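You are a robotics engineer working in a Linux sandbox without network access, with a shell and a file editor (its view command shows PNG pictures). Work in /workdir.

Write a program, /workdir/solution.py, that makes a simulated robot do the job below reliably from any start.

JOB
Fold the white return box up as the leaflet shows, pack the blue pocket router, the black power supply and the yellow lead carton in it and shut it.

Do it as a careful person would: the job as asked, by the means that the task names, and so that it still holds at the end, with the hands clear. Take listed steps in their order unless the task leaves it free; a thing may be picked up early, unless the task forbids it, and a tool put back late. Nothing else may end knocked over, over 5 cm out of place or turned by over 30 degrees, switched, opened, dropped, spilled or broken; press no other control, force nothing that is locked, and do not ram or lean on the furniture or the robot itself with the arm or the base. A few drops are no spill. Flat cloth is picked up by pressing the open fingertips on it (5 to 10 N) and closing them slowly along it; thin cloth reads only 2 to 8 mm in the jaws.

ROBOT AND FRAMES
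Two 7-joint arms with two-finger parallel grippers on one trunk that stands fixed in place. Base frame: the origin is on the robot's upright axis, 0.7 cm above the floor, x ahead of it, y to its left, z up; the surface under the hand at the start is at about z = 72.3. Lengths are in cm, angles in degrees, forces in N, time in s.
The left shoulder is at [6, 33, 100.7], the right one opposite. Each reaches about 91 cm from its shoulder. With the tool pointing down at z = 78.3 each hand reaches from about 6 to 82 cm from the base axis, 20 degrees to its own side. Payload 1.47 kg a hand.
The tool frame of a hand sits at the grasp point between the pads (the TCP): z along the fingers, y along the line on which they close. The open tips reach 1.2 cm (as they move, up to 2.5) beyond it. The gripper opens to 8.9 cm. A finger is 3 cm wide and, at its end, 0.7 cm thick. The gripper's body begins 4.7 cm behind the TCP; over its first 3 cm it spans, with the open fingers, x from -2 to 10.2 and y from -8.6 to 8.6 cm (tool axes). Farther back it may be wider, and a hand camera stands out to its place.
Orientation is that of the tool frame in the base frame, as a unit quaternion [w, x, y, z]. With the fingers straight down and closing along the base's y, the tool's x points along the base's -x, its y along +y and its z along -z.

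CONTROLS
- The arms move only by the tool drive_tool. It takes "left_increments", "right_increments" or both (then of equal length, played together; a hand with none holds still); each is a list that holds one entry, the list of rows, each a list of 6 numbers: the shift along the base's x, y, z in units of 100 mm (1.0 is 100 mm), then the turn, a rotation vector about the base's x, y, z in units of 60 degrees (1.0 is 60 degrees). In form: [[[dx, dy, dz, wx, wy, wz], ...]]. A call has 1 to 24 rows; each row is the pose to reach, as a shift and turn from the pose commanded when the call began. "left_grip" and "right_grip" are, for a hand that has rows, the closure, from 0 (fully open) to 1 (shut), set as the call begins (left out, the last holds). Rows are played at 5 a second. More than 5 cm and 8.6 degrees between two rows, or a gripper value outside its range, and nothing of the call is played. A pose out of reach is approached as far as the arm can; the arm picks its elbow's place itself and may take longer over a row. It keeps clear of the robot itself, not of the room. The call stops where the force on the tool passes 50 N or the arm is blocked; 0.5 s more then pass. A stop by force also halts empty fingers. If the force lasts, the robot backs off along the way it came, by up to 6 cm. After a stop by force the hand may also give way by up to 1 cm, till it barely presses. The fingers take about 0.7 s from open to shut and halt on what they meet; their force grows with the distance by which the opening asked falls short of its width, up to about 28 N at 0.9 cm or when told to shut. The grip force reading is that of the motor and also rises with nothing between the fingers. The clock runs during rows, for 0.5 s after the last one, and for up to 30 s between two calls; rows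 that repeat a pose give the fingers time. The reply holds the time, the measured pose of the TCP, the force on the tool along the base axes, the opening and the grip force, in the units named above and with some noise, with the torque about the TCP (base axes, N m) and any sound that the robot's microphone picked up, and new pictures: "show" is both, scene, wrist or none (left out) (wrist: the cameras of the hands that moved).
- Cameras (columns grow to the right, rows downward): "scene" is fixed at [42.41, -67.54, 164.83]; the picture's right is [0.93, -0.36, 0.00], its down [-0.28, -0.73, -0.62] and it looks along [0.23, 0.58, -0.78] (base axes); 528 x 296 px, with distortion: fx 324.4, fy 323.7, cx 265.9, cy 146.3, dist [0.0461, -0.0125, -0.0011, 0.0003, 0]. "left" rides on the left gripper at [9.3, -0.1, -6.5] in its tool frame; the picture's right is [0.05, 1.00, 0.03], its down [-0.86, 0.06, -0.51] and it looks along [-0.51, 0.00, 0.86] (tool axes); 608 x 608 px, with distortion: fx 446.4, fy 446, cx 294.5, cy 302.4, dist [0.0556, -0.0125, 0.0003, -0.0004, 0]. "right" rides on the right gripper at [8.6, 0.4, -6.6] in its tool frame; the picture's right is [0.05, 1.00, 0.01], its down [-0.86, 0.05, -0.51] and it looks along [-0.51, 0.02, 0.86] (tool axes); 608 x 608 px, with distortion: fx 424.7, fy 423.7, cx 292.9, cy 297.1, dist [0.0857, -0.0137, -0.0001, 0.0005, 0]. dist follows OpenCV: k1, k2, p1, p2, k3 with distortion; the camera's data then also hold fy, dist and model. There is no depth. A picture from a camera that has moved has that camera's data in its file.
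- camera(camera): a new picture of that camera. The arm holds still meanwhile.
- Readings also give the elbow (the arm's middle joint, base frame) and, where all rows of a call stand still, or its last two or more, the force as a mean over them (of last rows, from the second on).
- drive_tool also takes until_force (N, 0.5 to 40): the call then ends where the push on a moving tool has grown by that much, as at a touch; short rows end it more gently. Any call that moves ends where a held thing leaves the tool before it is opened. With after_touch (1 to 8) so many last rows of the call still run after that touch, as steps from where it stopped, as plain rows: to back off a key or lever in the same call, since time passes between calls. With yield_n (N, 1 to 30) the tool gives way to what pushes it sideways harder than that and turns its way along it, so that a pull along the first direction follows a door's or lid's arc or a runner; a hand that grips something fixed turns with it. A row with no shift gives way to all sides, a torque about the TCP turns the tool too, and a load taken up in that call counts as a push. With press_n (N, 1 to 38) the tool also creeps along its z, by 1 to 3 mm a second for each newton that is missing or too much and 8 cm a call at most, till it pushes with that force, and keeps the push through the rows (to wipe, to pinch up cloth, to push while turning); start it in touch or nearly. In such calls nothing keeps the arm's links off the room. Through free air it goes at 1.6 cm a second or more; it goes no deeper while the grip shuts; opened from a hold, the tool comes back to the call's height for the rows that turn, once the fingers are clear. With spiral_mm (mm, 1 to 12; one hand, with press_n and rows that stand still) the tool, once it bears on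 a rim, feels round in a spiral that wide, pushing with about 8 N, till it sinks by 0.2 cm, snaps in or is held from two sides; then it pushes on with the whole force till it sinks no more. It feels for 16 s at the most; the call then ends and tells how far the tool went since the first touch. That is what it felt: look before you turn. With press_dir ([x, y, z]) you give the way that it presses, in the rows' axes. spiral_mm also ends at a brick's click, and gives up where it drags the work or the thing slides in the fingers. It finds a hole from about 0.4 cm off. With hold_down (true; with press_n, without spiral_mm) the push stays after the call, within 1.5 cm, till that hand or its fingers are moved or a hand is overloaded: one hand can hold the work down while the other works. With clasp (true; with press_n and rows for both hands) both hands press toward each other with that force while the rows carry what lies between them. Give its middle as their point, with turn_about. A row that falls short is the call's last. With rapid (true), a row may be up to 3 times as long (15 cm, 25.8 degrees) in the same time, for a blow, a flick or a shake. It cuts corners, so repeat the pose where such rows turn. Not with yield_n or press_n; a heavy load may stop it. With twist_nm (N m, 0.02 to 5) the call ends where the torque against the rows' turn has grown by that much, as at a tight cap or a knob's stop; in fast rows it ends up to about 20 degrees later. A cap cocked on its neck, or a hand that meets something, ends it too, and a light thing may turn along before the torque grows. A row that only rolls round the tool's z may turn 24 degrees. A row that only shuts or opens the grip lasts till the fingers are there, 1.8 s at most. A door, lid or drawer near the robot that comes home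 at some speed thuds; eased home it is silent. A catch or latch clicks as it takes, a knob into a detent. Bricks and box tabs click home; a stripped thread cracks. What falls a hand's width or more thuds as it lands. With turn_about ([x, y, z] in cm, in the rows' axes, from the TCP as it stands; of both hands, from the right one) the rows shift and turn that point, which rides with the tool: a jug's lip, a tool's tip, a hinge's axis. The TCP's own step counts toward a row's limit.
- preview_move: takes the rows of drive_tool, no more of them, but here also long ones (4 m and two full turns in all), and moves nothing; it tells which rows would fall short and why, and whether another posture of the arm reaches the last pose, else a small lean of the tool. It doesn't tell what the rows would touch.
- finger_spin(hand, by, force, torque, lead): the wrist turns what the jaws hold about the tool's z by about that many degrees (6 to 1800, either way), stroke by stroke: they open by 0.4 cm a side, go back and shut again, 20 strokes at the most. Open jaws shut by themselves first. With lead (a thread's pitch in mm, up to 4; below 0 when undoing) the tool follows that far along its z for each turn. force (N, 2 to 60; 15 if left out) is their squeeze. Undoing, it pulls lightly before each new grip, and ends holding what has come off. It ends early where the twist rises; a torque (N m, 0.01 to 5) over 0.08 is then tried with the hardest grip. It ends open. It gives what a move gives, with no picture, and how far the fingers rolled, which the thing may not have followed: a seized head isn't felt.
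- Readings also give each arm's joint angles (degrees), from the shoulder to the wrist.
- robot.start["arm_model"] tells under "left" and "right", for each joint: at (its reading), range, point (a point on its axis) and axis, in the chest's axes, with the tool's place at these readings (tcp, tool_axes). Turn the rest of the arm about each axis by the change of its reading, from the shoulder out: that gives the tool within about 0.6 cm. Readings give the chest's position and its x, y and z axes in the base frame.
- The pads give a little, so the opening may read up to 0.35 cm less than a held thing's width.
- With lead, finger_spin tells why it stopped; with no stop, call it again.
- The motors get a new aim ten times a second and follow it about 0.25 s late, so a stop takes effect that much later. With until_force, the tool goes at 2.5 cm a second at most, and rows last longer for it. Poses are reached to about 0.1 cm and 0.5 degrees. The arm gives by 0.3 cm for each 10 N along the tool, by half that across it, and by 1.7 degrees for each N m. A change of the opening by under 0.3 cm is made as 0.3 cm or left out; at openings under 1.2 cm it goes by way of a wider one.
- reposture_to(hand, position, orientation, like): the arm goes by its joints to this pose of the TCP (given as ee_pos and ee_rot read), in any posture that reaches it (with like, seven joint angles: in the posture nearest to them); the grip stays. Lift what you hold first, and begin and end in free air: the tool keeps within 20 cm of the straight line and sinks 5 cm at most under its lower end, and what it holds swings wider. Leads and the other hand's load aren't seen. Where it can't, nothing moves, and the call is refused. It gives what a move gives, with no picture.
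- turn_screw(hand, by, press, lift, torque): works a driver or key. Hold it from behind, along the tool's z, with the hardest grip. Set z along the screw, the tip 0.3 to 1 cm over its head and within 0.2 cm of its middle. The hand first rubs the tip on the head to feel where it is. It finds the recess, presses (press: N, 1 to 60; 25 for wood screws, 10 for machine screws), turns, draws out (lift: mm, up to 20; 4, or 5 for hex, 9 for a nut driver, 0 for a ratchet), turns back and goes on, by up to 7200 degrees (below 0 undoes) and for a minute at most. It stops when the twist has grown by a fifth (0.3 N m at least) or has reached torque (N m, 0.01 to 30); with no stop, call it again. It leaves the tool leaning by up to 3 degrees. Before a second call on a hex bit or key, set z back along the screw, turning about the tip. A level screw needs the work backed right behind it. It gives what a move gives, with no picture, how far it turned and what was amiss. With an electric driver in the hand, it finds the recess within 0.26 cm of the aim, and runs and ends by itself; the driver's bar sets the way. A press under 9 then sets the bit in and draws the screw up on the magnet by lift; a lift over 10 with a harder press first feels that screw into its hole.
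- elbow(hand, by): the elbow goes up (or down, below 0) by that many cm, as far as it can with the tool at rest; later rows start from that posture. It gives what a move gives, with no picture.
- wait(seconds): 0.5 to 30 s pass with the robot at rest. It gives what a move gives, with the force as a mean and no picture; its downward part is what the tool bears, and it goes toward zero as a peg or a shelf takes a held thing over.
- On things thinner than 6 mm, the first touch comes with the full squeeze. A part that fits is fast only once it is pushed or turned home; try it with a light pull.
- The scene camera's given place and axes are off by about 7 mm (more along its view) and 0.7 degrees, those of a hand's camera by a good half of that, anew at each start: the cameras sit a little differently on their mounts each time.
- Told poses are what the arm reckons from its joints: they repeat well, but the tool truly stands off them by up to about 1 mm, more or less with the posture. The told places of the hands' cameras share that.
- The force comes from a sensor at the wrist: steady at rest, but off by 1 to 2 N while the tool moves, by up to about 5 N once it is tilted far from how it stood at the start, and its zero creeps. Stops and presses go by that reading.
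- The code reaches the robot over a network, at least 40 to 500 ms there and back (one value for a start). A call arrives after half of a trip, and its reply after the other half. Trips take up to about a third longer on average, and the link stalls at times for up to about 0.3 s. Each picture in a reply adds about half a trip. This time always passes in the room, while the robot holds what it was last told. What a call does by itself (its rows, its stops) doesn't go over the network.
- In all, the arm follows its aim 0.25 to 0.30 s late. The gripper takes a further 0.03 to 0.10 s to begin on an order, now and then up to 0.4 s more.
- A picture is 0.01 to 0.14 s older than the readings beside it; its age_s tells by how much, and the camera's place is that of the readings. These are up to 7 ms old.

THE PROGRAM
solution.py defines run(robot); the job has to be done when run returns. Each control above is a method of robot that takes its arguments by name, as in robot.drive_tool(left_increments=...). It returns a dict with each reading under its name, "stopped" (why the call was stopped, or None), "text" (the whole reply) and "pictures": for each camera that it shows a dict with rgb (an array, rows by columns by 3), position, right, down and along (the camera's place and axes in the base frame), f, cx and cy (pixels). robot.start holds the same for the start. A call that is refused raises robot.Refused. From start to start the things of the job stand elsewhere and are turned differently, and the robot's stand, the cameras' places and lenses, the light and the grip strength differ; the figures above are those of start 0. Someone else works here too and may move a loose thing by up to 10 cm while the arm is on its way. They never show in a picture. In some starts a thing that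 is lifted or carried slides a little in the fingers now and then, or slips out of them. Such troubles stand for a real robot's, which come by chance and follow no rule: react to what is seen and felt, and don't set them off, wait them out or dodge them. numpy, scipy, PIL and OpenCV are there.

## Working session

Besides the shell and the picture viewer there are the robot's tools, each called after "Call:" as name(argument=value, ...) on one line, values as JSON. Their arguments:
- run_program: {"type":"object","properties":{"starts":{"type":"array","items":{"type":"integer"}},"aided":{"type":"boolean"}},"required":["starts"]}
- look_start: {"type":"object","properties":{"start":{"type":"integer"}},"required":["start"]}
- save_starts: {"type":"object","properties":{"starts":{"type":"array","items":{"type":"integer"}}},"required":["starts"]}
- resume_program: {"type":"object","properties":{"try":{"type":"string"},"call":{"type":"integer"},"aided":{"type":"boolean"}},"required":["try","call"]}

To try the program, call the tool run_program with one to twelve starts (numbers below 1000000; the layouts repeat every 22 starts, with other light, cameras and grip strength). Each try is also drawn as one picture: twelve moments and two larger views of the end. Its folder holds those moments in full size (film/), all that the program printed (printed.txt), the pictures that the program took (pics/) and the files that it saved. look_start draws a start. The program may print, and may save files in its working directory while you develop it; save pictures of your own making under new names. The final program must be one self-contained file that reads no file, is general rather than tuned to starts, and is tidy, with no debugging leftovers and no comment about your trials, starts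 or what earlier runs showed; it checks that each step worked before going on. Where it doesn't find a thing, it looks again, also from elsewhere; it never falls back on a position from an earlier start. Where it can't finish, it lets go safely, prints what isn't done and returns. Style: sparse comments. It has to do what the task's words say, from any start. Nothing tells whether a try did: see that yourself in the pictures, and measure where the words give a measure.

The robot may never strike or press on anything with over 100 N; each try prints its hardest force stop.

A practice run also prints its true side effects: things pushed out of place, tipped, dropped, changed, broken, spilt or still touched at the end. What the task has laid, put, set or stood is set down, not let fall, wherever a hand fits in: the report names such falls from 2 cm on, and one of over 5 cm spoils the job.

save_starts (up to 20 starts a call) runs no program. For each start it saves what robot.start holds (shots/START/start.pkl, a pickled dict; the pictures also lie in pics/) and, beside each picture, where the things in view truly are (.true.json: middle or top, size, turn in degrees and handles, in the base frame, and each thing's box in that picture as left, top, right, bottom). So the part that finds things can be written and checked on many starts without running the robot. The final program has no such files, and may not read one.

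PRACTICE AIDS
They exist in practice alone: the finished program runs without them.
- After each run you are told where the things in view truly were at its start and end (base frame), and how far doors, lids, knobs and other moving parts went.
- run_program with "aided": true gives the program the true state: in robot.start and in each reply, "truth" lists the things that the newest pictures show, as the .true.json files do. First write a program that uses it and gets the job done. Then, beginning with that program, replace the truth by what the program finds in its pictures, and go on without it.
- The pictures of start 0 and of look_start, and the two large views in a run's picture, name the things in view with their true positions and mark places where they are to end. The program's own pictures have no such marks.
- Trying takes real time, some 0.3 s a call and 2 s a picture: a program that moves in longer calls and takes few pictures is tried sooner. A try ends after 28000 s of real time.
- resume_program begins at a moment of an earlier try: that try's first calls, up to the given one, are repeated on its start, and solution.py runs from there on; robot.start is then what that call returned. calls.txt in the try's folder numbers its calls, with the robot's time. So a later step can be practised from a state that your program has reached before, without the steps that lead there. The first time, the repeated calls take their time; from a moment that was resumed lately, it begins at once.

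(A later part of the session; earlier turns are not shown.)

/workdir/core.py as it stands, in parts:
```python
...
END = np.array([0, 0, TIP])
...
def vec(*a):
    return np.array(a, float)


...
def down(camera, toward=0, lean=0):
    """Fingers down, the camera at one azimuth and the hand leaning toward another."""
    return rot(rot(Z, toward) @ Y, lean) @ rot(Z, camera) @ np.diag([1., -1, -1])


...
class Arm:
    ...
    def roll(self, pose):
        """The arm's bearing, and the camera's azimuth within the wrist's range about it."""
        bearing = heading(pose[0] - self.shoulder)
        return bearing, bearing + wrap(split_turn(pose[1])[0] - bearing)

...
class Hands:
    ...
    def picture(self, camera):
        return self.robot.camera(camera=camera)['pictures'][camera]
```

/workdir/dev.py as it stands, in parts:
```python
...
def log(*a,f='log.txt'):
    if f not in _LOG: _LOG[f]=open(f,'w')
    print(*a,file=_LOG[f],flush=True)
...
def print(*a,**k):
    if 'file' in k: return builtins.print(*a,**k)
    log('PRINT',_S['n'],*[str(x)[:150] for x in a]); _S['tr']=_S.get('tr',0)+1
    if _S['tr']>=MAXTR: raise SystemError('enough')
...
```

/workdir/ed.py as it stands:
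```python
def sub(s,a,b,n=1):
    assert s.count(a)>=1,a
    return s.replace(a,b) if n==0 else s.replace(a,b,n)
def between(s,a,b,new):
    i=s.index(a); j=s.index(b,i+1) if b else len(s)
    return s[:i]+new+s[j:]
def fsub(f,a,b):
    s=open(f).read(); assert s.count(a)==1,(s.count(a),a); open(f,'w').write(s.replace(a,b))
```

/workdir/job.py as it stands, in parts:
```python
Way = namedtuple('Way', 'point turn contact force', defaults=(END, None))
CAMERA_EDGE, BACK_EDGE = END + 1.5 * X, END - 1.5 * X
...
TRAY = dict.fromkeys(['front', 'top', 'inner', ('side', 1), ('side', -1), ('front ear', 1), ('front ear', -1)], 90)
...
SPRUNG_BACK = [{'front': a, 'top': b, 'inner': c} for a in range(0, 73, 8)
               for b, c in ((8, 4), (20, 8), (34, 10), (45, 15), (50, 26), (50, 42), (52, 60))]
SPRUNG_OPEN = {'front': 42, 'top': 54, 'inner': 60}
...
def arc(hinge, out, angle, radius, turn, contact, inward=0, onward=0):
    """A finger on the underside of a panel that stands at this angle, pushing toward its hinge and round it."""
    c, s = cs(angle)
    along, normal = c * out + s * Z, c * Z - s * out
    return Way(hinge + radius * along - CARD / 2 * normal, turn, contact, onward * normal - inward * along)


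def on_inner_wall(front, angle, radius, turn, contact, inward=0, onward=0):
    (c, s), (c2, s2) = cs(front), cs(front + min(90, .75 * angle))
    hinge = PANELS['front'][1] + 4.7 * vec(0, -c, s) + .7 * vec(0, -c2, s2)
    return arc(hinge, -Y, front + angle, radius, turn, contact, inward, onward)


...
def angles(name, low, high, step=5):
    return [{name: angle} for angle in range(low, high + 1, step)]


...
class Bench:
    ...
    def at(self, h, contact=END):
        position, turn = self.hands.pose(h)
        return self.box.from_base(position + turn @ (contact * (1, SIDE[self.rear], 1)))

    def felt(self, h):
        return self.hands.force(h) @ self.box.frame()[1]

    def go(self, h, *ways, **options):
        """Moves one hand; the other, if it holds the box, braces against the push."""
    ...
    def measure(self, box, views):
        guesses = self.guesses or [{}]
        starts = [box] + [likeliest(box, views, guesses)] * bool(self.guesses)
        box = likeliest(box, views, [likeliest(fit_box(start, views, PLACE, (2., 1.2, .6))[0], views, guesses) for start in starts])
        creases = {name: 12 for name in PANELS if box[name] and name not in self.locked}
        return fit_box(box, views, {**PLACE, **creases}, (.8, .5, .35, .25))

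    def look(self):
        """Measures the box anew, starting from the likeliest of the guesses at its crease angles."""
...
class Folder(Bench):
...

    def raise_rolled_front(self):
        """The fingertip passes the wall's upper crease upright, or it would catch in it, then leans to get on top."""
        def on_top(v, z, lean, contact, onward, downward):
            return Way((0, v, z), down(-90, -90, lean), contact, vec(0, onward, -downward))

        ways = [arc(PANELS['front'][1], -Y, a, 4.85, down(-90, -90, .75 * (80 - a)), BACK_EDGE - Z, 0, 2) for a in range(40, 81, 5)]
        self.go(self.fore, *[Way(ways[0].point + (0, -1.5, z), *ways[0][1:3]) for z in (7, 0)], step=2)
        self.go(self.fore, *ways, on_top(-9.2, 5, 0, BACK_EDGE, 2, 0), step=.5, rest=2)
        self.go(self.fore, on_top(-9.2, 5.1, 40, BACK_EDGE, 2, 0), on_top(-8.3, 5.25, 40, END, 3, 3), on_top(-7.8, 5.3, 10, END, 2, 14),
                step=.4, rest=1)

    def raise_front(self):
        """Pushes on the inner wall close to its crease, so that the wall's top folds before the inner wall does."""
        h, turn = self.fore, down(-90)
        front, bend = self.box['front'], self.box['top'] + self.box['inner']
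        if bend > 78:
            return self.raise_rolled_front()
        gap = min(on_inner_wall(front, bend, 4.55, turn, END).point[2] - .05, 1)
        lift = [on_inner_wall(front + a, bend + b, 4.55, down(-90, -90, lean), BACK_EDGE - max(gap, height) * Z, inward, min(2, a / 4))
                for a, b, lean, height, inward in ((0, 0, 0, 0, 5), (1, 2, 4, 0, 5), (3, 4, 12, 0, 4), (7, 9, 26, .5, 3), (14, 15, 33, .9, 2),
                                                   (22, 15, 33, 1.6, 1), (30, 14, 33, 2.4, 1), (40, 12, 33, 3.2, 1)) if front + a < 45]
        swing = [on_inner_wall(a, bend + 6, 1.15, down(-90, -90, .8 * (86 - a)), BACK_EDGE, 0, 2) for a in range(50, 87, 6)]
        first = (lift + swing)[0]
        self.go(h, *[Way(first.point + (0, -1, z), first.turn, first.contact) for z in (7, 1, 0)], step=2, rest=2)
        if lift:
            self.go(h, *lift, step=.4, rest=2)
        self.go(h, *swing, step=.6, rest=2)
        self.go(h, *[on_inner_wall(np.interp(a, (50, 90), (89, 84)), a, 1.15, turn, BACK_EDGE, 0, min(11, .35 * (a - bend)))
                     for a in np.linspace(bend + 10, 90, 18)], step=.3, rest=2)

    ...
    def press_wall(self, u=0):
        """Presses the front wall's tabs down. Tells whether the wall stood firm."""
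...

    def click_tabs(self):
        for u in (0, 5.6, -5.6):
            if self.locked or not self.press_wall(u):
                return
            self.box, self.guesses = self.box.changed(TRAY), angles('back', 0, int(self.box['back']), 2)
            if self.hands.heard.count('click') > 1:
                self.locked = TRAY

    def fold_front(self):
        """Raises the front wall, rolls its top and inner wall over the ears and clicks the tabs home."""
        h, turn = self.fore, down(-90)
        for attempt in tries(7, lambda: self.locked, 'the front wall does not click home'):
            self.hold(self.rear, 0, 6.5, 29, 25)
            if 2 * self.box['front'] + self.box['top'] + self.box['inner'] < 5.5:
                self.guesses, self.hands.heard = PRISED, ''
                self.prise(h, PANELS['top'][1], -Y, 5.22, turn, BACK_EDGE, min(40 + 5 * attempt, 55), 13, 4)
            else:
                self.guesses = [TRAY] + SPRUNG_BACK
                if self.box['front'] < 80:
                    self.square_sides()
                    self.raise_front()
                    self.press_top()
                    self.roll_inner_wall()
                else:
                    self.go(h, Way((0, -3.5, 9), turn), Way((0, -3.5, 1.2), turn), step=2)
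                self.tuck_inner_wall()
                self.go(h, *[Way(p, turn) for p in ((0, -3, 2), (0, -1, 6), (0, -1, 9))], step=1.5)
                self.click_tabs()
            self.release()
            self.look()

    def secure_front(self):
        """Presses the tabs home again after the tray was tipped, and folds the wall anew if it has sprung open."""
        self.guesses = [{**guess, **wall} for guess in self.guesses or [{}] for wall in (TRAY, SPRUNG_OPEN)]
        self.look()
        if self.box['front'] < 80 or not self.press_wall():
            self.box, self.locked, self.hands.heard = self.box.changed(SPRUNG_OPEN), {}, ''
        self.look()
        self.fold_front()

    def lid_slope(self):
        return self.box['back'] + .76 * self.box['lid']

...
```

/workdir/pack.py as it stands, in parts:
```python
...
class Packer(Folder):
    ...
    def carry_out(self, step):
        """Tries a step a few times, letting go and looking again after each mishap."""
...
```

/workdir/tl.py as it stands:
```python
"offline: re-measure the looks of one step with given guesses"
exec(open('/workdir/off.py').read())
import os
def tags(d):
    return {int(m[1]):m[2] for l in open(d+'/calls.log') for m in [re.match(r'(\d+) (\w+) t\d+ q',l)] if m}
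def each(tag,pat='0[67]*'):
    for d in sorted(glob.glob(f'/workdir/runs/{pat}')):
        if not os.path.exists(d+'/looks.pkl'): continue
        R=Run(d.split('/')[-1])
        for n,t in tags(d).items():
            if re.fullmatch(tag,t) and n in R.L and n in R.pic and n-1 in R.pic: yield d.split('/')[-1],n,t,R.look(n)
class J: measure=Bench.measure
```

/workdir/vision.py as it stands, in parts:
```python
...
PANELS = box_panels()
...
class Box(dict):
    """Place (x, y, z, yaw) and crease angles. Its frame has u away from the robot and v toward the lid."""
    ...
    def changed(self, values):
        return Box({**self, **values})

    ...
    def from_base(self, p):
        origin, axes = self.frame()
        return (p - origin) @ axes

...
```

```bash
cd /workdir; awk '($1>=244&&$1<=278)||($1>=318&&$1<=323)||($1>=350&&$1<=368)' runs/095_start1044/calls.log | sed 's/  */ /g; s/_inner_wall//; s/raise_rolled_front/rrf/' | cut -c1-105
```

```text
244 rrf:1020 F[ -0.04 -14.26 1.56][-0.2 0.2 0.3] B[-0.11 5.04 0.8 ][ 0.5 -0.5 29.7] 
245 rrf:1021 F[ -0.01 -11.63 3.19][ 0.1 -0.4 0.3] B[-0.12 5.05 0.8 ][ 0.5 0.3 28.2] 
246 rrf:1021 F[ 0. -10.53 5.08][-0.4 -1. 0.4] B[-0.11 5.05 0.8 ][ 0.2 0.4 28.6] 
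247 rrf:1022 F[-0.12 -7.96 5.1 ][ 1.5 -4.1 8. ] B[-0.11 5.05 0.8 ][ 0.6 -0. 27.9] 
248 press_top:1049 F[-0.11 -8.08 4.94][-1.1 0.9 24.2] B[-0.12 5.05 0.8 ][ 0.7 -2.3 29. ] 
249 roll:1054 F[ 0.5 -3.52 3.39][-9. 4.3 44.4] B[-0.12 5.06 0.8 ][ 1.6 -2.5 28.2] 
250 tuck:1062 F[-0.12 -3.43 0.54][-2.3 8.3 4. ] B[-0.13 5.03 0.8 ][ 0.2 -3.6 29.1] 
251 tuck:1066 F[-0.11 -3.5 0.53][-2.4 17.1 -1.3] B[-0.13 5. 0.81][ 0.9 -9.1 29.2] 
252 tuck:1066 F[-0.11 -3.49 0.57][-1.2 18.9 -1.8] B[-0.13 4.98 0.81][ 1.1 -9.4 29. ] 
253 tuck:1066 F[-0.1 -3.5 0.61][-1.2 19. -1.8] B[-0.09 4.98 0.81][ 1.2 -9.6 29. ] 
254 tuck:1066 F[-0.09 -3.52 0.73][-0.9 19. -2.1] B[-0.09 4.95 0.81][ 0.8 -10.2 29. ] 
255 tuck:1066 F[-0.09 -3.55 0.82][-1.2 18.7 -1.2] B[-0.09 4.93 0.81][ 0.6 -10.5 29. ] 
256 tuck:1066 F[-0.1 -3.55 0.94][-1.3 18.5 -0.7] B[-0.09 4.92 0.81][ 0.8 -10.8 28.9] 
257 tuck:1066 F[-0.09 -3.59 1.09][-1.8 18. -0. ] B[-0.1 4.89 0.79][ 1. -10.9 28.8] 
258 tuck:1066 F[-0.08 -3.62 1.2 ][-2.1 18. 0.1] B[-0.1 4.88 0.79][ 1.1 -11.1 28.7] 
259 tuck:1066 F[-0.09 -3.66 1.33][-2.9 17.7 1. ] B[-0.1 4.87 0.79][ 1.2 -11.3 28.6] 
260 tuck:1066 F[-0.08 -3.75 1.54][-3.7 16.8 2.3] B[-0.1 4.86 0.79][ 1.3 -11.5 28.4] 
261 tuck:1062 F[ 0. -4.25 0.34][0.1 0.5 0. ] B[-0.11 4.87 0.79][ 0.9 -4.7 28.6] 
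262 tuck:1066 F[ 0.3 -5.94 0.62][-0. 0.4 0. ] B[-0.11 4.91 0.79][ 0.3 -9.3 29.3] 
263 tuck:1066 F[ 0.08 -7.18 0.46][0.4 4.9 1.7] B[-0.1 4.95 0.8 ][ 0.2 -9.2 29.3] 
264 tuck:1068 F[ 0.02 -6.06 0.45][-0. 0.2 0.3] B[-0.1 4.97 0.78][ 0.4 -1.6 29.3] 
265 fold_front:1107 F[-0.01 -1.02 9.12][-0.1 0.5 0.4] B[-0.08 4.97 0.78][ 0.2 -1.8 29.6] 
266 press_wall:1074 F[ 0.05 -7.91 5.87][0.3 0.6 0.9] B[-0.08 4.98 0.78][ 0. -1.7 29.5] 
267 press_wall:1076 F[-0.15 -7.48 5. ][-2.3 -1.6 26.4] B[-0.1 4.97 0.78][ 1.4 1.5 28.1] 
268 press_wall:1078 F[-0.02 -7.84 6.08][-0.4 -0.2 -0.6] B[-0.1 4.98 0.78][-1.1 -0.6 30.4] 
269 press_wall:1074 F[ 5.56 -7.85 5.87][-0.4 -0. -0.6] B[-0.1 4.98 0.78][-0.8 -0.4 30.8] 
270 press_wall:1076 F[ 5.47 -7.42 5.07][-2.3 -1.7 26.3] B[-0.1 4.97 0.78][ 1.5 1.5 28. ] 
271 press_wall:1078 F[ 5.57 -7.83 6.03][-0.1 -0.1 -0.4] B[-0.1 4.97 0.78][-0.8 -0.4 30.3] 
272 press_wall:1074 F[-5.64 -7.87 5.84][0.3 0.1 0.3] B[-0.1 4.98 0.78][-1. -0.4 30.7] 
273 press_wall:1076 F[-5.72 -7.43 5.04][-2.8 -1.6 28.5] B[-0.1 4.97 0.78][ 1.5 1.5 28. ] 
274 press_wall:1078 F[-5.6 -7.87 6.06][-0.2 -0. 0. ] B[-0.1 4.98 0.78][-1. -0.5 30.6] 
275 release:773 B[-0.08 5.02 0.85][-0.1 0. 1.1] 
276 rise:750 B[-0.11 5.04 8.93][ 0. -0.5 -0.1] 
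277 rise:750 B[-0.04 5.06 15.99][-0.2 -0.6 -0.1] 
278 rise:750 F[-5.59 -7.82 11.06][-0.1 0.1 -0.4] 
318 rrf:1020 F[ -0.05 -14.32 1.55][ 0.3 0. -0.1] B[-0.1 5.16 0.78][ 0.5 -0.1 29.8] 
319 rrf:1021 F[ 0.23 -12.37 3.76][ -4.6 -12.7 14.3] B[-0.08 5.3 0.8 ][-0.2 1.7 28.8] 
320 rrf:1021 F[ -0.09 -10.63 5.09][ 0.4 -1. 0.3] B[-0.08 5.31 0.8 ][-0.3 1.9 29. ] 
321 rrf:1022 F[-0.11 -7.97 4.92][ 1. -4. 7.5] B[-0.08 5.32 0.8 ][ 0.2 2.4 28.7] 
322 press_top:1049 F[-0.12 -8.07 5.01][-2.6 -0.5 26.1] B[-0.08 5.32 0.8 ][-0.4 -0.7 29.7] 
323 roll:1054 F[ 0.19 -5.48 4.6 ][ 0.2 -0.6 -0.6] B[0.03 5.34 0.85][-0.9 0.2 2.8] {'stopped': 'stopped in
350 rrf:1020 F[ 0.06 -14.24 1.79][ 0.4 -0.1 0.1] B[-0.02 5.17 0.8 ][ 0.3 -0.4 30.6] 
351 rrf:1021 F[ 0.19 -11.89 3.58][-1.1 -4.6 4.9] B[-0.01 5.2 0.8 ][ 1.1 0.8 30.1] 
352 rrf:1021 F[ -0.01 -10.5 5.23][ 0.2 -0.2 -0.4] B[-0.02 5.21 0.8 ][ 0.4 1. 30.6] 
353 rrf:1022 F[-0.15 -7.85 4.97][ 1. -3.3 6.8] B[-0.02 5.21 0.8 ][ 0.3 0.9 30.7] 
354 press_top:1049 F[-0.14 -8. 5. ][-0.7 -1.8 23.8] B[-0.02 5.21 0.8 ][-0.3 -1.7 31.5] 
355 roll:1054 F[ 0.02 -4.22 1.17][ 0.4 0. -0.3] B[-0.01 5.22 0.8 ][-0.9 -1.1 32.3] 
356 tuck:1062 F[ 0.06 -4.19 0.49][ 0.3 -0.1 -0.3] B[-0.01 5.22 0.8 ][-0.9 -1.4 32.2] 
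357 tuck:1066 F[ 0.31 -5.56 0.66][ 0.4 -0.2 -0.3] B[-0.03 5.25 0.78][-0.5 -7.8 32. ] 
358 tuck:1066 F[ 0.14 -6.91 0.42][0. 1.7 1. ] B[-0.02 5.28 0.78][-0.5 -7.4 32. ] 
359 tuck:1066 F[ 0.08 -8.26 0.53][0.3 1.4 1.9] B[-0.02 5.29 0.78][-0.6 -7.2 32.1] 
360 tuck:1068 F[ 0.02 -6.92 0.71][ 0.3 -0.1 -0.4] B[-0.02 5.3 0.77][-0.9 1.1 31.1] 
361 fold_front:1107 F[-0. -0.98 9.24][ 0.3 0. -0.3] B[-0.02 5.3 0.77][-0.4 1.3 30.5] 
362 press_wall:1074 F[-0.01 -7.77 5.97][ 0.5 0.2 -0.3] B[-0.01 5.3 0.77][-1. 1. 31.4] 
363 press_wall:1076 F[-0.81 -7.66 3.53][-0.3 -0.2 -0.2] B[-0.02 5.29 0.78][-0. 4. 31.6] 
364 press_wall:1078 F[ 0.03 -7.73 6.25][-0.3 -0.2 -0.2] B[-0.02 5.28 0.78][ 0.5 1. 30.4] 
365 release:773 B[0.02 5.22 0.84][0.1 1.5 3.3] 
366 rise:750 B[-0.08 5.18 8.82][-0.1 -0. -0.3] 
367 rise:750 B[-0.08 5.12 10.81][ 0.1 -0.2 -0. ] 
368 rise:750 F[ 0.08 -7.75 11.21][-0.4 -0.1 0. ] 
```

```bash
cd /workdir && for r in 090_start1044 091_start1044; do grep -E 'press_top|roll_inner|tuck_inner|press_wall' runs/$r/calls.log | sed 's/  */ /g; s/_inner_wall//' | cut -c1-105 | tail -13; echo; done
```

```text
224 press_wall:1071 F[-0.71 -8.06 3.52][ 0. -0.2 1. ] 
225 press_wall:1073 F[-0.02 -7.84 6.03][-0. 0.1 -0.2] 
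270 press_top:1044 F[-0.11 -7.57 4.99][-1.6 2.8 25.1] B[-0.28 3.83 0.79][-0.9 -3.2 29.6] 
271 roll:1049 F[-0.09 -4.19 1.1 ][-0.2 2.1 1.3] B[-0.27 3.84 0.79][-1.5 -3. 30.2] 
272 tuck:1057 F[ 0.04 -4.21 0.34][0.4 1.7 0.6] B[-0.27 3.84 0.79][-1.4 -2.9 30.2] 
273 tuck:1061 F[ 0.07 -5.07 0.42][-1.1 10. -0.1] B[-0.27 3.84 0.8 ][-0.1 -9.4 29.6] 
274 tuck:1061 F[ 0.12 -5.64 0.53][ 0.8 13.9 -3.2] B[-0.27 3.83 0.8 ][-0.1 -9.6 29.8] 
275 tuck:1061 F[ 0.05 -5.71 0.51][ 3.2 19.9 -2.1] B[-0.29 3.79 0.8 ][ -0.1 -10.1 29.7] 
276 tuck:1061 F[ 0.02 -5.74 0.51][ 2.9 21. -1.9] B[-0.31 3.75 0.8 ][ -0.5 -10.4 28.4] 
277 tuck:1063 F[-0.03 -5.73 0.53][ 0.8 3.2 -1. ] B[-0.31 3.75 0.81][-1.4 -1.6 30.1] 
279 press_wall:1069 F[-0.03 -7.86 5.83][0.2 0.5 0. ] B[-0.3 3.75 0.81][-1.2 -1.5 30.2] 
280 press_wall:1071 F[-0.19 -7.56 4.93][-1.4 -3.2 24.8] B[-0.3 3.76 0.81][-0.1 0.7 28.4] {'heard': 'click
281 press_wall:1073 F[-0.01 -7.82 6.02][-0. 0.1 0.1] B[-0.3 3.75 0.81][-1.1 -1.2 29.8] 

247 tuck:1057 F[ 0.02 -3.91 0.39][-0.1 2.9 1.5] B[-0.16 5.23 0.79][-1.1 -1.8 29.9] 
248 tuck:1061 F[-0.01 -4.21 0.46][-0.6 14.8 -2.7] B[-0.17 5.22 0.79][-0.5 -8.7 29.2] 
249 tuck:1061 F[-0.01 -4.28 0.51][-1.3 16.9 -3. ] B[-0.16 5.2 0.8 ][-0.8 -8.9 29.6] 
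250 tuck:1061 F[-0.01 -4.54 0.61][ 0.2 16.5 -3.9] B[-0.17 5.18 0.8 ][-0.8 -9.1 29.7] 
251 tuck:1061 F[ 0.01 -4.81 0.67][-0.8 14.8 -4. ] B[-0.16 5.17 0.81][-0.7 -9.3 29.7] 
252 tuck:1061 F[ 0.01 -5.08 0.75][-0.8 15. -3.8] B[-0.16 5.19 0.81][-0.5 -9.2 29.6] 
253 tuck:1061 F[ 0.01 -5.43 0.85][-0.1 14.8 -3.6] B[-0.16 5.18 0.82][-0.5 -9.2 29.7] 
254 tuck:1061 F[ 0.01 -5.8 0.78][ 0.7 13.8 0.2] B[-0.16 5.17 0.79][-0.1 -9.3 29.2] 
255 tuck:1061 F[-0.03 -5.96 0.82][ 1.4 15.9 -2.9] B[-0.17 5.15 0.79][-0.1 -9.6 29.2] 
256 tuck:1063 F[-0.03 -5.85 0.88][-0.7 1.8 0.1] B[-0.17 5.13 0.79][ 1.3 -2.3 27.4] 
258 press_wall:1069 F[ 0.07 -7.88 5.84][-0.5 -0. 0.4] B[-0.18 5.13 0.79][ 1.1 -2.2 27.4] 
259 press_wall:1071 F[-0.21 -7.7 4.9 ][-4.1 -5.2 27. ] B[-0.18 5.14 0.78][ 0.2 1.3 28.1] {'heard': 'click
260 press_wall:1073 F[ 0.05 -7.82 6.02][ 0. -0.1 0. ] B[-0.18 5.15 0.79][ 1.3 -2.2 27. ] 
```

```bash
cd /workdir && grep -H Trouble runs/0{73,81,82,87}_*/printed.txt | sed 's/runs.//; s/.printed.txt:Trouble//; s/the force on the tool passed its limit at//' | cut -c1-75; grep -h "stopped in row" runs/0[67]*/log.txt runs/08*/log.txt | grep '!' | sed 's/  */ /g' | cut -c1-150; grep -n stop runs/081_start1012/calls.txt | head -5
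```

```text
073_start1007: the top of the front wall does not go down
073_start1007: stopped in row 10 (right hand):  50 N (the readings are from
073_start1007: stopped in row 21 (left hand):  55 N (the readings are from 
073_start1007: stopped in row 19 (left hand):  58 N (the readings are from 
073_start1009: stopped in row 5 (left hand): the held thing left the tool; 
081_start1012: stopped in row 4 (right hand):  50 N (the readings are from 
081_start1013: stopped in row 4 (left hand):  50 N (the readings are from a
081_start1015: stopped in row 4 (left hand):  50 N (the readings are from a
081_start1015: stopped in row 8 (left hand):  50 N (the readings are from a
082_start1024: stopped in row 4 (left hand):  50 N (the readings are from a
082_start1024: stopped in row 9 (right hand): the held thing left the tool;
082_start1026: stopped in row 4 (left hand):  50 N (the readings are from a
082_start1028: stopped in row 6 (right hand): the held thing left the tool;
082_start1028: stopped in row 6 (right hand): the held thing left the tool;
082_start1029: stopped in row 11 (right hand):  50 N (the readings are from
082_start1030: a pose was out of reach
082_start1030: a pose was out of reach
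082_start1030: a pose was out of reach
082_start1030: a pose was out of reach
082_start1030: a pose was out of reach
087_start1044: the box does not look as it should
087_start1044: the box does not look as it should
087_start1044: the box does not look as it should
087_start1044: the box does not look as it should
087_start1044: the box does not look as it should
087_start1044: the box does not look as it should
087_start1044: the box does not look as it should
087_start1046: stopped in row 3 (left hand):  50 N (the readings are from a
087_start1052: stopped in row 6 (right hand): the held thing left the tool;
087_start1053: the top of the front wall does not go down
 ! 394 carry:1384 F[ -2.34 -20.66 3.81][ 0.3 -0.6 0.1] g-1.00 w4.91 0.1 {'stopped': 'stopped in row 10 (right hand): the held thing left the tool; the
 ! 410 carry:1384 F[ -3. -14.3 7.15][-0.1 -0.1 -0.2] g-1.00 w4.88 0.0 {'stopped': 'stopped in row 10 (right hand): the held thing left the tool; the c
 ! 38 squeeze:1373 B[-5.37 34.95 0.51][-0. -0. 0.] g0.59 w3.76 1.9 {'stopped': 'stopped in row 3 (right hand): the held thing left the tool; the comma
 ! 246 tuck_inner_wall:1035 F[-0.08 -5.47 0.87][-2.1 17.5 3.2] B[0.06 5.25 0.84][-6.8 -1.4 54.5] {'stopped': 'stopped in row 4 (right hand): the force
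 ! 449 carry:1408 F[ 6.58 -18.65 4.63][ 0.2 0. -0.1] g-1.00 w3.69 0.0 {'stopped': 'stopped in row 10 (left hand): the held thing left the tool; the co
 ! 228 tuck_inner_wall:1035 F[ 0. -6.04 0.68][-0.3 -0.3 0.1] B[0.03 5.04 1.02][-0.4 0.9 1.8] {'stopped': 'stopped in row 4 (left hand): the force on t
 ! 429 carry:1408 F[ 5.97 -15.04 7.34][ 0.2 0.2 -0.3] g-1.00 w3.6 0.0 {'stopped': 'stopped in row 12 (left hand): the held thing left the tool; the co
 ! 56 carry:1419 F[ 13.34 -36.4 3.61][ 0. -0.2 -0.2] g-1.00 w5.28 0.0 {'stopped': 'stopped in row 6 (right hand): the held thing left the tool; the co
 ! 439 carry:1419 F[ -2.43 -14.34 7.03][ 0. -0.1 -0.4] g-1.00 w5.28 0.0 {'stopped': 'stopped in row 9 (right hand): the held thing left the tool; the 
 ! 507 carry:1419 F[3.54 3.12 7.42][-0. 0.2 -0.3] g-1.00 w3.64 0.1 {'stopped': 'stopped in row 18 (right hand): the held thing left the tool; the comm
 ! 38 set_jaws:1376 F[ -6.86 -30.77 0.42][0. 0.2 0.1] g0.46 w4.8 0.4 {'stopped': 'stopped in row 3 (left hand): the held thing left the tool; the comm
 ! 250 tuck_inner_wall:1060 F[-0.09 -5.53 0.94][-0.3 0.2 0.2] B[-0.08 5.22 0.85][-0.4 0.4 1.5] {'stopped': 'stopped in row 3 (left hand): the force on
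```

```bash
cd /workdir && sed -n 1060p runs/088_start1044/solution.py; for r in $(grep -l "tuck_inner_wall.*stopped" runs/0[678]*/calls.log); do echo $r; grep -B3 -A12 "tuck_inner_wall.*stopped" $r | grep -E "tuck|carry_out" | sed 's/  */ /g; s/_inner_wall//' | cut -c1-150; done;  grep -A14 "tuck_inner_wall.*stopped" runs/071_start325/log.txt | grep -E "fold_front|click|carry_out" | cut -c1-150;  grep -A14 "tuck_inner_wall.*stopped" runs/071_start327/log.txt | grep -E "fold_front|click|carry_out" | cut -c1-150
```

```text
                self.go(h, way._replace(force=push * vec(0, -1, .35) if v > -6.9 else -17 * Y), step=.2, rest=2)
runs/071_start325/calls.log
243 tuck:1035 F[-0.05 -4.77 0.6 ][-0.5 14.4 -3.7] B[-0.02 5.17 0.78][ 0.8 -9.8 27.7] 
244 tuck:1035 F[-0.04 -5.03 0.69][-0.5 14.3 -3.8] B[-0.02 5.16 0.79][ 0.8 -10. 27.9] 
245 tuck:1035 F[-0.03 -5.29 0.78][-0.6 14.2 -4. ] B[-0.02 5.15 0.8 ][ 0.8 -10. 27.9] 
246 tuck:1035 F[-0.08 -5.47 0.87][-2.1 17.5 3.2] B[0.06 5.25 0.84][-6.8 -1.4 54.5] {'stopped': 'stopped in row 4 (right hand): the force on the tool p
253 carry_out t513 q0.73 (51.3,9.3,-90.0) err[-0.15 -0. 0.03]-0.04 front 90/90 top 89/70 inner 90/107 side+ 89/90 fear+ 90/90 side- 90/90 fear- 90/90
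runs/071_start327/calls.log
225 tuck:1035 F[ 0.04 -5. 0.66][-0.6 14.4 -3.9] B[-0.01 5.08 0.98][ 0. -9. 30.5] 
226 tuck:1035 F[ 0.05 -5.26 0.74][-0.7 14.7 -3.9] B[-0.01 5.07 0.99][ 0. -9.1 30.5] 
227 tuck:1035 F[ 0.06 -5.78 0.85][-1. 13.5 -2.4] B[-0.01 5.07 0.98][ 0.2 -9.2 30.4] 
228 tuck:1035 F[ 0. -6.04 0.68][-0.3 -0.3 0.1] B[0.03 5.04 1.02][-0.4 0.9 1.8] {'stopped': 'stopped in row 4 (left hand): the force on the tool passed
235 carry_out t488 q0.71 (55.7,-9.3,87.9) err[ 0.16 -0.04 0.04]0.08 front 92/90 top 90/80 inner 90/99 side+ 89/90 fear+ 90/90 side- 89/90 fear- 89/90
runs/088_start1044/calls.log
247 tuck:1060 F[-0.05 -4.84 0.72][-0.3 14.8 -3.8] B[-0.12 5.21 0.82][-0.4 -9.3 28.1] 
248 tuck:1060 F[-0.06 -5.1 0.81][-0.5 14.6 -3.9] B[-0.12 5.2 0.83][-0.4 -9.4 28.2] 
249 tuck:1060 F[-0.07 -5.39 0.95][-0.6 14.6 -3.9] B[-0.12 5.19 0.84][-0.4 -9.4 28.3] 
250 tuck:1060 F[-0.09 -5.53 0.94][-0.3 0.2 0.2] B[-0.08 5.22 0.85][-0.4 0.4 1.5] {'stopped': 'stopped in row 3 (left hand): the force on the tool pass
253 carry_out t513 q0.73 (51.3,9.3,-90.0) err[-0.15 -0.    0.03]-0.04 front 90/90 top 89/70 inner 90/107 side+ 89/90 fear+ 90/90 side- 90/90 fear- 90/
  ! 268 press_wall:1045 F[-0.16 -7.68  4.92][-2.8 -4.4 25.2] B[-0.14  4.96  0.78][ 0.8  1.8 28.7] {'heard': 'click, click'}
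276 fold_front t559 q0.74 (51.3,9.2,-90.0) err[-0.12  0.    0.03]-0.02 top 90/89 inner 90/90 fear- 90/90
235 carry_out t488 q0.71 (55.7,-9.3,87.9) err[ 0.16 -0.04  0.04]0.08 front 92/90 top 90/80 inner 90/99 side+ 89/90 fear+ 90/90 side- 89/90 fear- 89/90
  ! 244 tuck_inner_wall:1031 F[ 0.08 -4.29  0.34][-0.3 -0.2  0.6] B[-0.04  5.05  0.95][-0.9 -2.1 32.1] {'heard': 'click, click'}
258 fold_front t535 q0.70 (55.6,-9.3,87.7) top 90/91 inner 90/88 fear+ 90/90
```

```bash
cd /workdir && python3 - <<'E'
from ed import fsub
s=open('job.py').read()
a=s.index("    def raise_rolled_front"); b=s.index("    def raise_front")
s=s[:a]+'''    def raise_rolled_front(self):
        """The fingertip passes the wall's upper crease upright, or it would catch in it, then leans to get on top."""
        def on_top(v, z, lean, contact, onward, downward):
            return Way((0, v, z), down(-90, -90, lean), contact, vec(0, onward, -downward))

        h, turn = self.fore, down(-90)
        self.go(h, Way((0, -16, 9), turn), Way((0, -16, .4), turn), step=2)
        self.go(h, *[arc(PANELS['front'][1], -Y, a, 4.85, turn, BACK_EDGE - Z, 0, 2) for a in range(15, 81, 5)],
                on_top(-9.2, 5, 0, BACK_EDGE, 2, 0), step=.5, rest=2)
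        self.go(h, on_top(-9.2, 5.1, 40, BACK_EDGE, 2, 0), on_top(-8.4, 5.25, 40, END, 3, 3), on_top(-8.3, 5.3, 10, END, 2, 14),
                step=.4, rest=1)

'''+s[b:]
a=s.index("    def click_tabs"); b=s.index("    def fold_front")
s=s[:a]+'''    def click_tabs(self):
        for u in (0, 5.6, -5.6):
            if self.locked or not self.press_wall(u):
                return
            self.box, self.guesses = self.box.changed(TRAY), [TRAY, SPRUNG_OPEN]
            if self.hands.heard.count('click') > 1:
                self.locked, self.guesses = TRAY, angles('back', 0, int(self.box['back']), 2)

'''+s[b:]
a=s.index("    def secure_front"); b=s.index("    def lid_slope")
s=s[:a]+'''    def secure_front(self):
        """Presses the tabs home again after the tray was tipped, and folds the wall anew if it has sprung open."""
        if self.locked:
            self.guesses = [{**guess, **wall} for guess in self.guesses or [{}] for wall in (TRAY, SPRUNG_OPEN)]
            self.look()
            if self.box['front'] < 80 or not self.press_wall():
                self.box, self.locked, self.hands.heard = self.box.changed(SPRUNG_OPEN), {}, ''
            self.look()
        self.fold_front()

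'''+s[b:]
open('job.py','w').write(s)
E
cat > exp_rf.py <<'E'
def tr3(tag):
    _S['T']={}; job.hands.picture(job.fore); job.hands.picture(job.rear); T=_S['T']
    log('>',tag,job.at(job.fore)[1:],np.round(job.felt(job.fore))[1:],[T.get(n,{}).get('now') for n in ('front wall','wall top','inner wall','left front ear','right front ear','left side','right side')])
count=[0]; tuck=job.tuck_inner_wall; roll=job.roll_inner_wall
def roll2(): tr3('pressed'); roll(); tr3('rolled')
def tuck2():
    count[0]+=1
    if count[0]>3: return tuck()
    if count[0]==2: job.go(job.fore,Way((0,-1,1.5),down(-90)),Way((0,-1,9),down(-90)),Way((0,-3.5,9),down(-90)),Way((0,-3.5,1.2),down(-90)),Way((0,-8,.6),down(-90)),step=1)
job.roll_inner_wall=roll2; job.tuck_inner_wall=tuck2
log('STEP',job.carry_out(job.fold_front))
E
for r in 091_start1044 084_start1023 071_start325 070_start316; do echo $r $(grep ' fold_ears ' runs/$r/calls.log | grep ' q' | tail -1 | cut -d' ' -f1); done
```

```text
091_start1044 206
084_start1023 217
071_start325 203
070_start316 169
```

```bash
cd /workdir && ./B 091_start1044:206,084_start1023:217,071_start325:203,070_start316:169 "$(cat exp_rf.py)" && sed -n '206p' runs/091_start1044/calls.txt && sed -n 169p runs/070_start316/calls.txt
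```

```text
206 419.8 s camera
169 414.2 s camera
```

Call:
resume_program(try="091_start1044", call=206, aided=true)

```text
start 1044: the program ran to its end; ended at 797 s after 184 calls; force stops 1, the hardest at 54 N; side effects: none; picture: runs/096_start1044/film.png
truly, at the start (base frame, cm): white return box middle [57.0, 3.6, 73.5], turned -38.0 degrees; blue pocket router middle [55.5, -31.1, 74.4], turned 172.0 degrees; white return box inside top [57.1, 3.8, 73.7], turned -38.0 degrees; black power supply middle [52.5, 43.5, 74.5], turned 79.0 degrees; yellow lead carton middle [47.3, -25.7, 74.5], turned 14.0 degrees; white return box left lid wing middle [60.9, 27.1, 73.5], turned to 0.0 degrees (shut 90.0, open 0.0); white return box left back ear middle [53.7, 19.6, 73.5], turned to 0.0 degrees (shut 90.0, open 0.0); white return box lid middle [69.7, 19.7, 73.5], turned to 0.0 degrees (shut 90.0, open 0.0); white return box back wall middle [63.5, 11.9, 73.5], turned to -0.0 degrees (shut 90.0, open 0.0); white return box lid flap middle [75.6, 27.2, 73.5], turned to 0.0 degrees (shut 90.0, open 0.0); white return box left side middle [47.2, 11.4, 73.5], turned to 0.0 degrees (shut 90.0, open 0.0); white return box right lid wing middle [78.9, 12.8, 73.5], turned to 0.0 degrees (shut 90.0, open 0.0); white return box inner wall middle [47.1, -8.8, 73.5], turned to 0.0 degrees (shut 90.0, open 0.0); white return box wall top middle [48.8, -6.7, 73.5], turned to -0.0 degrees (shut 90.0, open 0.0); white return box right back ear middle [73.3, 4.1, 73.5], turned to 0.0 degrees (shut 90.0, open 0.0); white return box front wall middle [50.4, -4.6, 73.5], turned to -0.0 degrees (shut 90.0, open 0.0)
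truly, at the end (base frame, cm): white return box middle [51.9, -9.0, 73.5], turned -4.0 degrees; blue pocket router middle [62.5, -36.9, 74.4], turned 172.0 degrees; white return box inside top [51.9, -8.8, 73.7], turned -4.0 degrees; black power supply middle [52.5, 43.5, 74.5], turned 79.0 degrees; yellow lead carton middle [47.6, -41.9, 74.5], turned 14.0 degrees; white return box wall top middle [51.4, -16.8, 78.2], turned to 90.8 degrees (shut 90.0, open 0.0); white return box front wall middle [51.4, -17.2, 75.9], turned to 89.4 degrees (shut 90.0, open 0.0); white return box inner wall middle [51.4, -16.5, 75.9], turned to 88.3 degrees (shut 90.0, open 0.0); white return box left front ear middle [44.2, -16.4, 75.9], turned to 89.6 degrees (shut 90.0, open 0.0); white return box lid flap middle [53.8, 21.0, 73.5], turned to 0.0 degrees (shut 90.0, open 0.0); white return box lid middle [53.2, 11.5, 73.5], turned to -0.2 degrees (shut 90.0, open 0.0); white return box right side middle [62.0, -9.6, 75.9], turned to 89.9 degrees (shut 90.0, open 0.0); white return box left side middle [41.8, -8.4, 75.9], turned to 89.9 degrees (shut 90.0, open 0.0); white return box right lid wing middle [64.7, 11.1, 73.5], turned to 0.0 degrees (shut 90.0, open 0.0); white return box left lid wing middle [41.7, 12.5, 73.5], turned to 0.0 degrees (shut 90.0, open 0.0); white return box back wall middle [52.6, 1.5, 73.5], turned to 0.2 degrees (shut 90.0, open 0.0)
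truly, parts that move: white return box left lid wing turns from 90 (shut) to 0 (open) degrees: 0 at the start, 0 to 0 on the way, 0 at the end; white return box left back ear turns from 90 (shut) to 0 (open) degrees: 0 at the start, -13.1 to 159.4 on the way, 93.5 at the end; white return box lid turns from 90 (shut) to 0 (open) degrees: 0 at the start, -0.3 to 0 on the way, -0.2 at the end; white return box back wall turns from 90 (shut) to 0 (open) degrees: -0 at the start, -0 to 0.3 on the way, 0.2 at the end; white return box lid flap turns from 90 (shut) to 0 (open) degrees: 0 at the start, 0 to 0 on the way, 0 at the end; white return box left side turns from 90 (shut) to 0 (open) degrees: 0 at the start, 0 to 92 on the way, 89.9 at the end; white return box right lid wing turns from 90 (shut) to 0 (open) degrees: 0 at the start, 0 to 0 on the way, 0 at the end; white return box inner wall turns from 90 (shut) to 0 (open) degrees: 0 at the start, 0 to 107.7 on the way, 88.3 at the end
```

Call:
resume_program(try="070_start316", call=169, aided=true)

```text
start 316: the program ran to its end; ended at 856 s after 191 calls; force stops 1, the hardest at 50 N; side effects: none; picture: runs/097_start316/film.png
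truly, at the start (base frame, cm): white return box middle [60.7, -5.0, 73.5], turned 49.0 degrees; blue pocket router middle [49.4, -42.2, 74.4], turned -20.0 degrees; white return box inside top [60.5, -4.8, 73.7], turned 49.0 degrees; black power supply middle [74.1, -37.8, 74.5], turned 156.0 degrees; yellow lead carton middle [53.2, 36.9, 74.5], turned -23.0 degrees; white return box left front ear middle [60.6, -21.4, 73.5], turned to -0.0 degrees (shut 90.0, open 0.0); white return box lid flap middle [37.9, 14.7, 73.5], turned to 0.0 degrees (shut 90.0, open 0.0); white return box lid middle [45.1, 8.4, 73.5], turned to -0.0 degrees (shut 90.0, open 0.0); white return box right lid wing middle [52.4, 17.4, 73.5], turned to 0.0 degrees (shut 90.0, open 0.0); white return box left side middle [52.5, -14.4, 73.5], turned to 0.0 degrees (shut 90.0, open 0.0); white return box back wall middle [52.7, 1.9, 73.5], turned to -0.0 degrees (shut 90.0, open 0.0); white return box left lid wing middle [37.4, -0.1, 73.5], turned to 0.0 degrees (shut 90.0, open 0.0); white return box right back ear middle [60.9, 11.3, 73.5], turned to 0.0 degrees (shut 90.0, open 0.0); white return box wall top middle [70.7, -13.6, 73.5], turned to -0.0 degrees (shut 90.0, open 0.0); white return box front wall middle [68.6, -11.8, 73.5], turned to -0.0 degrees (shut 90.0, open 0.0); white return box inner wall middle [72.7, -15.3, 73.5], turned to -0.0 degrees (shut 90.0, open 0.0)
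truly, at the end (base frame, cm): white return box middle [51.9, -9.4, 73.5], turned 1.0 degrees; blue pocket router middle [49.4, -42.2, 74.4], turned -20.0 degrees; white return box inside top [51.9, -9.2, 73.7], turned 1.0 degrees; black power supply middle [74.1, -37.8, 74.5], turned 156.0 degrees; yellow lead carton middle [53.2, 36.9, 74.5], turned -23.0 degrees; white return box wall top middle [52.1, -17.3, 78.2], turned to 90.1 degrees (shut 90.0, open 0.0); white return box front wall middle [52.1, -17.6, 75.9], turned to 89.4 degrees (shut 90.0, open 0.0); white return box inner wall middle [52.1, -16.9, 75.9], turned to 89.0 degrees (shut 90.0, open 0.0); white return box left front ear middle [44.8, -17.4, 75.9], turned to 89.6 degrees (shut 90.0, open 0.0); white return box lid flap middle [51.4, 20.7, 73.5], turned to 0.0 degrees (shut 90.0, open 0.0); white return box lid middle [51.5, 11.1, 73.5], turned to -0.0 degrees (shut 90.0, open 0.0); white return box right side middle [62.1, -9.2, 75.9], turned to 89.7 degrees (shut 90.0, open 0.0); white return box left side middle [41.8, -9.6, 75.9], turned to 89.8 degrees (shut 90.0, open 0.0); white return box left lid wing middle [40.0, 11.2, 73.5], turned to 0.0 degrees (shut 90.0, open 0.0); white return box right lid wing middle [63.0, 11.6, 73.5], turned to 0.0 degrees (shut 90.0, open 0.0); white return box back wall middle [51.7, 1.1, 73.5], turned to 0.0 degrees (shut 90.0, open 0.0)
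truly, parts that move: white return box left front ear turns from 90 (shut) to 0 (open) degrees: -0 at the start, -35.4 to 158.7 on the way, 89.6 at the end; white return box lid flap turns from 90 (shut) to 0 (open) degrees: 0 at the start, 0 to 0 on the way, 0 at the end; white return box lid turns from 90 (shut) to 0 (open) degrees: -0 at the start, -0.1 to -0 on the way, -0 at the end; white return box right lid wing turns from 90 (shut) to 0 (open) degrees: 0 at the start, 0 to 0.1 on the way, 0 at the end; white return box left side turns from 90 (shut) to 0 (open) degrees: 0 at the start, 0 to 148.2 on the way, 89.8 at the end; white return box back wall turns from 90 (shut) to 0 (open) degrees: -0 at the start, -0 to 0.6 on the way, 0 at the end; white return box left lid wing turns from 90 (shut) to 0 (open) degrees: 0 at the start, 0 to 0 on the way, 0 at the end; white return box right back ear turns from 90 (shut) to 0 (open) degrees: 0 at the start, -27.9 to 155.3 on the way, 83.6 at the end
```

```bash
cd /workdir && for r in runs/09[67]_*; do echo $r; grep -v ' hold ' $r/log.txt | sed 's/  */ /g; s/ t[0-9]* q/ q/; s/([^)]*) err[^]]*][-0-9.]*//' | cut -c1-120 | head -40; done
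```

```text
runs/096_start1044
228 fold_front q0.70  top 7/8 inner 4/3
> pressed [-8.37 4.92] [-2. 26.] [81.9, 95.8, 4.5, 89.1, 89.1, 89.7, 89.7]
> rolled [-3.87 1.26] [3. 4.] [90.5, 98.1, 53.9, 90.0, 90.0, 90.0, 90.0]
266 fold_front q0.60  front 94/23 top 90/56 inner 90/25 side+ 86/88 fear+ 89/82 side- 87/87 fear- 90/82 bear- 99/94
287 fold_front q0.77  front 20/20 top 47/56 inner 34/25 fear+ 79/82 bear- 96/94
> pressed [-8.44 4.94] [-1. 27.] [82.8, 90.5, 19.9, 89.2, 89.2, 89.8, 89.8]
> rolled [-4.03 1.13] [3. 2.] [88.5, 93.6, 61.9, 89.5, 89.5, 89.5, 89.5]
323 fold_front q0.68  front 41/24 top 55/56 inner 61/30 fear+ 90/82 fear- 90/82
> pressed [-8.66 4.85] [-3. 22.] [64.4, 82.9, 31.5, 88.2, 88.2, 90.2, 90.1]
 ! 343 roll_inner_wall:1055 F[ 0.2 -5.52 5.06][-3.3 -1.3 5.7] B[-0.11 6.47 0.84][-2.2 0.6 4.2] {'stopped': 'stopped in r
PRINT 343 Trouble: stopped in row 14 (right hand): the force on the tool passed its limit at 54 N (the readings are from
350 carry_out q0.79  front 45/46 top 48/56 inner 43/30 fear+ 90/85 fear- 89/85
> pressed [-8.51 4.92] [-2. 26.] [87.0, 92.6, 29.3, 89.4, 89.4, 89.3, 89.3]
> rolled [-4.24 0.83] [1. 0.] [88.6, 96.7, 60.1, 89.5, 89.6, 90.0, 90.0]
 ! 382 press_wall:1077 F[-0.13 -7.75 4.89][-4.1 -3.9 31. ] B[-0.04 4.99 0.76][ 0.5 1.5 29.8] {'heard': 'click, click'}
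390 fold_front q0.68  front 90/89 top 90/91 inner 90/88 side+ 90/90 bear+ 93/90 side- 90/90 fear- 90/90
STEP True
runs/097_start316
191 fold_front q0.79  top 10/8 inner 5/6
> pressed [-8.12 4.96] [-1. 24.] [84.6, 93.0, 7.4, 89.2, 90.2, 89.4, 89.5]
> rolled [-3.81 1.28] [3. 3.] [90.5, 98.0, 52.1, 89.9, 89.9, 90.0, 90.0]
229 fold_front q0.71  front 37/28 top 56/56 inner 62/25 side+ 87/88 fear+ 90/82 side- 88/88 fear- 90/84
> pressed [-8.4 5. ] [-3. 24.] [79.6, 89.0, 19.1, 88.9, 88.9, 89.6, 89.6]
> rolled [-3.81 1.32] [2. 1.] [88.5, 97.3, 55.3, 89.5, 89.5, 90.0, 90.0]
264 fold_front q0.82  front 33/37 top 52/54 inner 44/28 fear- 86/84
> pressed [-8.21 4.99] [-1. 25.] [83.5, 89.2, 24.0, 89.2, 89.2, 89.8, 89.8]
> rolled [-3.92 1.26] [2. 3.] [88.5, 96.9, 56.0, 89.5, 89.5, 90.0, 90.0]
300 fold_front q0.72  front 32/32 inner 59/30 fear+ 93/82 fear- 90/84
> pressed [-8.28 5.04] [-2. 23.] [82.4, 85.2, 24.8, 89.0, 89.0, 88.9, 88.9]
> rolled [-3.92 1.32] [2. 0.] [88.5, 97.0, 56.6, 89.5, 89.5, 90.0, 90.0]
 ! 329 tuck_inner_wall:1067 F[-0.06 -5.92 0.72][-1.3 -0.5 -2.7] B[-0.14 5.36 0.95][0.1 0.4 0.5] {'stopped': 'stopped in 
PRINT 329 Trouble: stopped in row 4 (left hand): the force on the tool passed its limit at 50 N (the readings are from a
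336 carry_out q0.70  front 90/90 top 90/79 inner 90/100 fear+ 90/90 fear- 84/90
 ! 347 tuck_inner_wall:1067 F[ 0.27 -5.86 0.61][ 1.8 14. -1.3] B[-0. 5.11 0.85][ 0.3 -8.1 30.1] {'heard': 'click, click'
360 fold_front q0.76 (51.9,-9.4,91.3) front 90/89 top 90/90 inner 90/89 side+ 90/90 fear- 90/90
STEP True
```

```bash
cd /workdir; cat > tl4.py <<'E'
exec(open('/workdir/tl.py').read())
from multiprocessing import Pool
def f(x):
    d,n,t,(views,box,true,st,l)=x
    j=J(); j.locked={}; j.guesses=[TRAY]+SPRUNG_BACK
    b,q=j.measure(Box(l['before']),views)
    e=lambda b:(-b.from_base(np.array(l['T']['back wall']['pivot']))[1]+8.15)
    return f"{d[:3]} {n} true {true['front']:.0f}/{true['top']:.0f}/{true['inner']:.0f} old {box['front']:.0f}/{box['top']:.0f}/{box['inner']:.0f} {e(box):.1f} new {b['front']:.0f}/{b['top']:.0f}/{b['inner']:.0f} {e(b):.1f}"
X_=[x for pat in ('09[567]*','071_start32[57]') for x in each('hold',pat) if not x[3][3]['locked'] and x[3][2]['top']>30 and 'back wall' in x[3][4]['T']]
X_=X_[:3]+X_[9:14]+X_[21:]
with Pool(6) as p: print('\n'.join(p.map(f,X_)))
E
timeout 550 python3 tl4.py
```

```text
095 343 true 30/55/61 old 30/60/65 -0.0 new 50/58/63 -0.1
096 273 true 23/56/25 old 96/90/90 0.2 new 65/49/58 -0.0
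096 294 true 20/56/25 old 20/49/36 0.0 new 20/47/38 0.0
071 260 true 90/70/107 old 89/89/90 0.1 new 90/90/90 -0.0
071 242 true 90/80/99 old 92/90/90 -0.0 new 73/50/57 0.0
```

```bash
cd /workdir && ./B && cp solution.py solution_098.py && (python3 -m pyflakes solution.py 2>&1 | head -5); wc -l solution.py; grep -n "#" solution.py | cut -c1-170; grep -n "print(\|open(" solution.py
```

```text
python3.13: No module named pyflakes
1592 solution.py
976:        # A back ear that stands out catches on the back wall as that comes up, and levers the front wall open.
1407:        # The call can stop as if a thing had left the jaws while they only brush it.
1429:    def half_open(self, h):
1434:        if self.half_open(h) and self.hands.last[h + '_gripper_force'] <= 5:
1436:        return self.half_open(h) and self.hands.last[h + '_gripper_force'] > 5
1550:            if self.half_open(h):
1577:                print('Trouble:', trouble)
1592:        print('Not done:', ', '.join(what for what, _ in steps))
```

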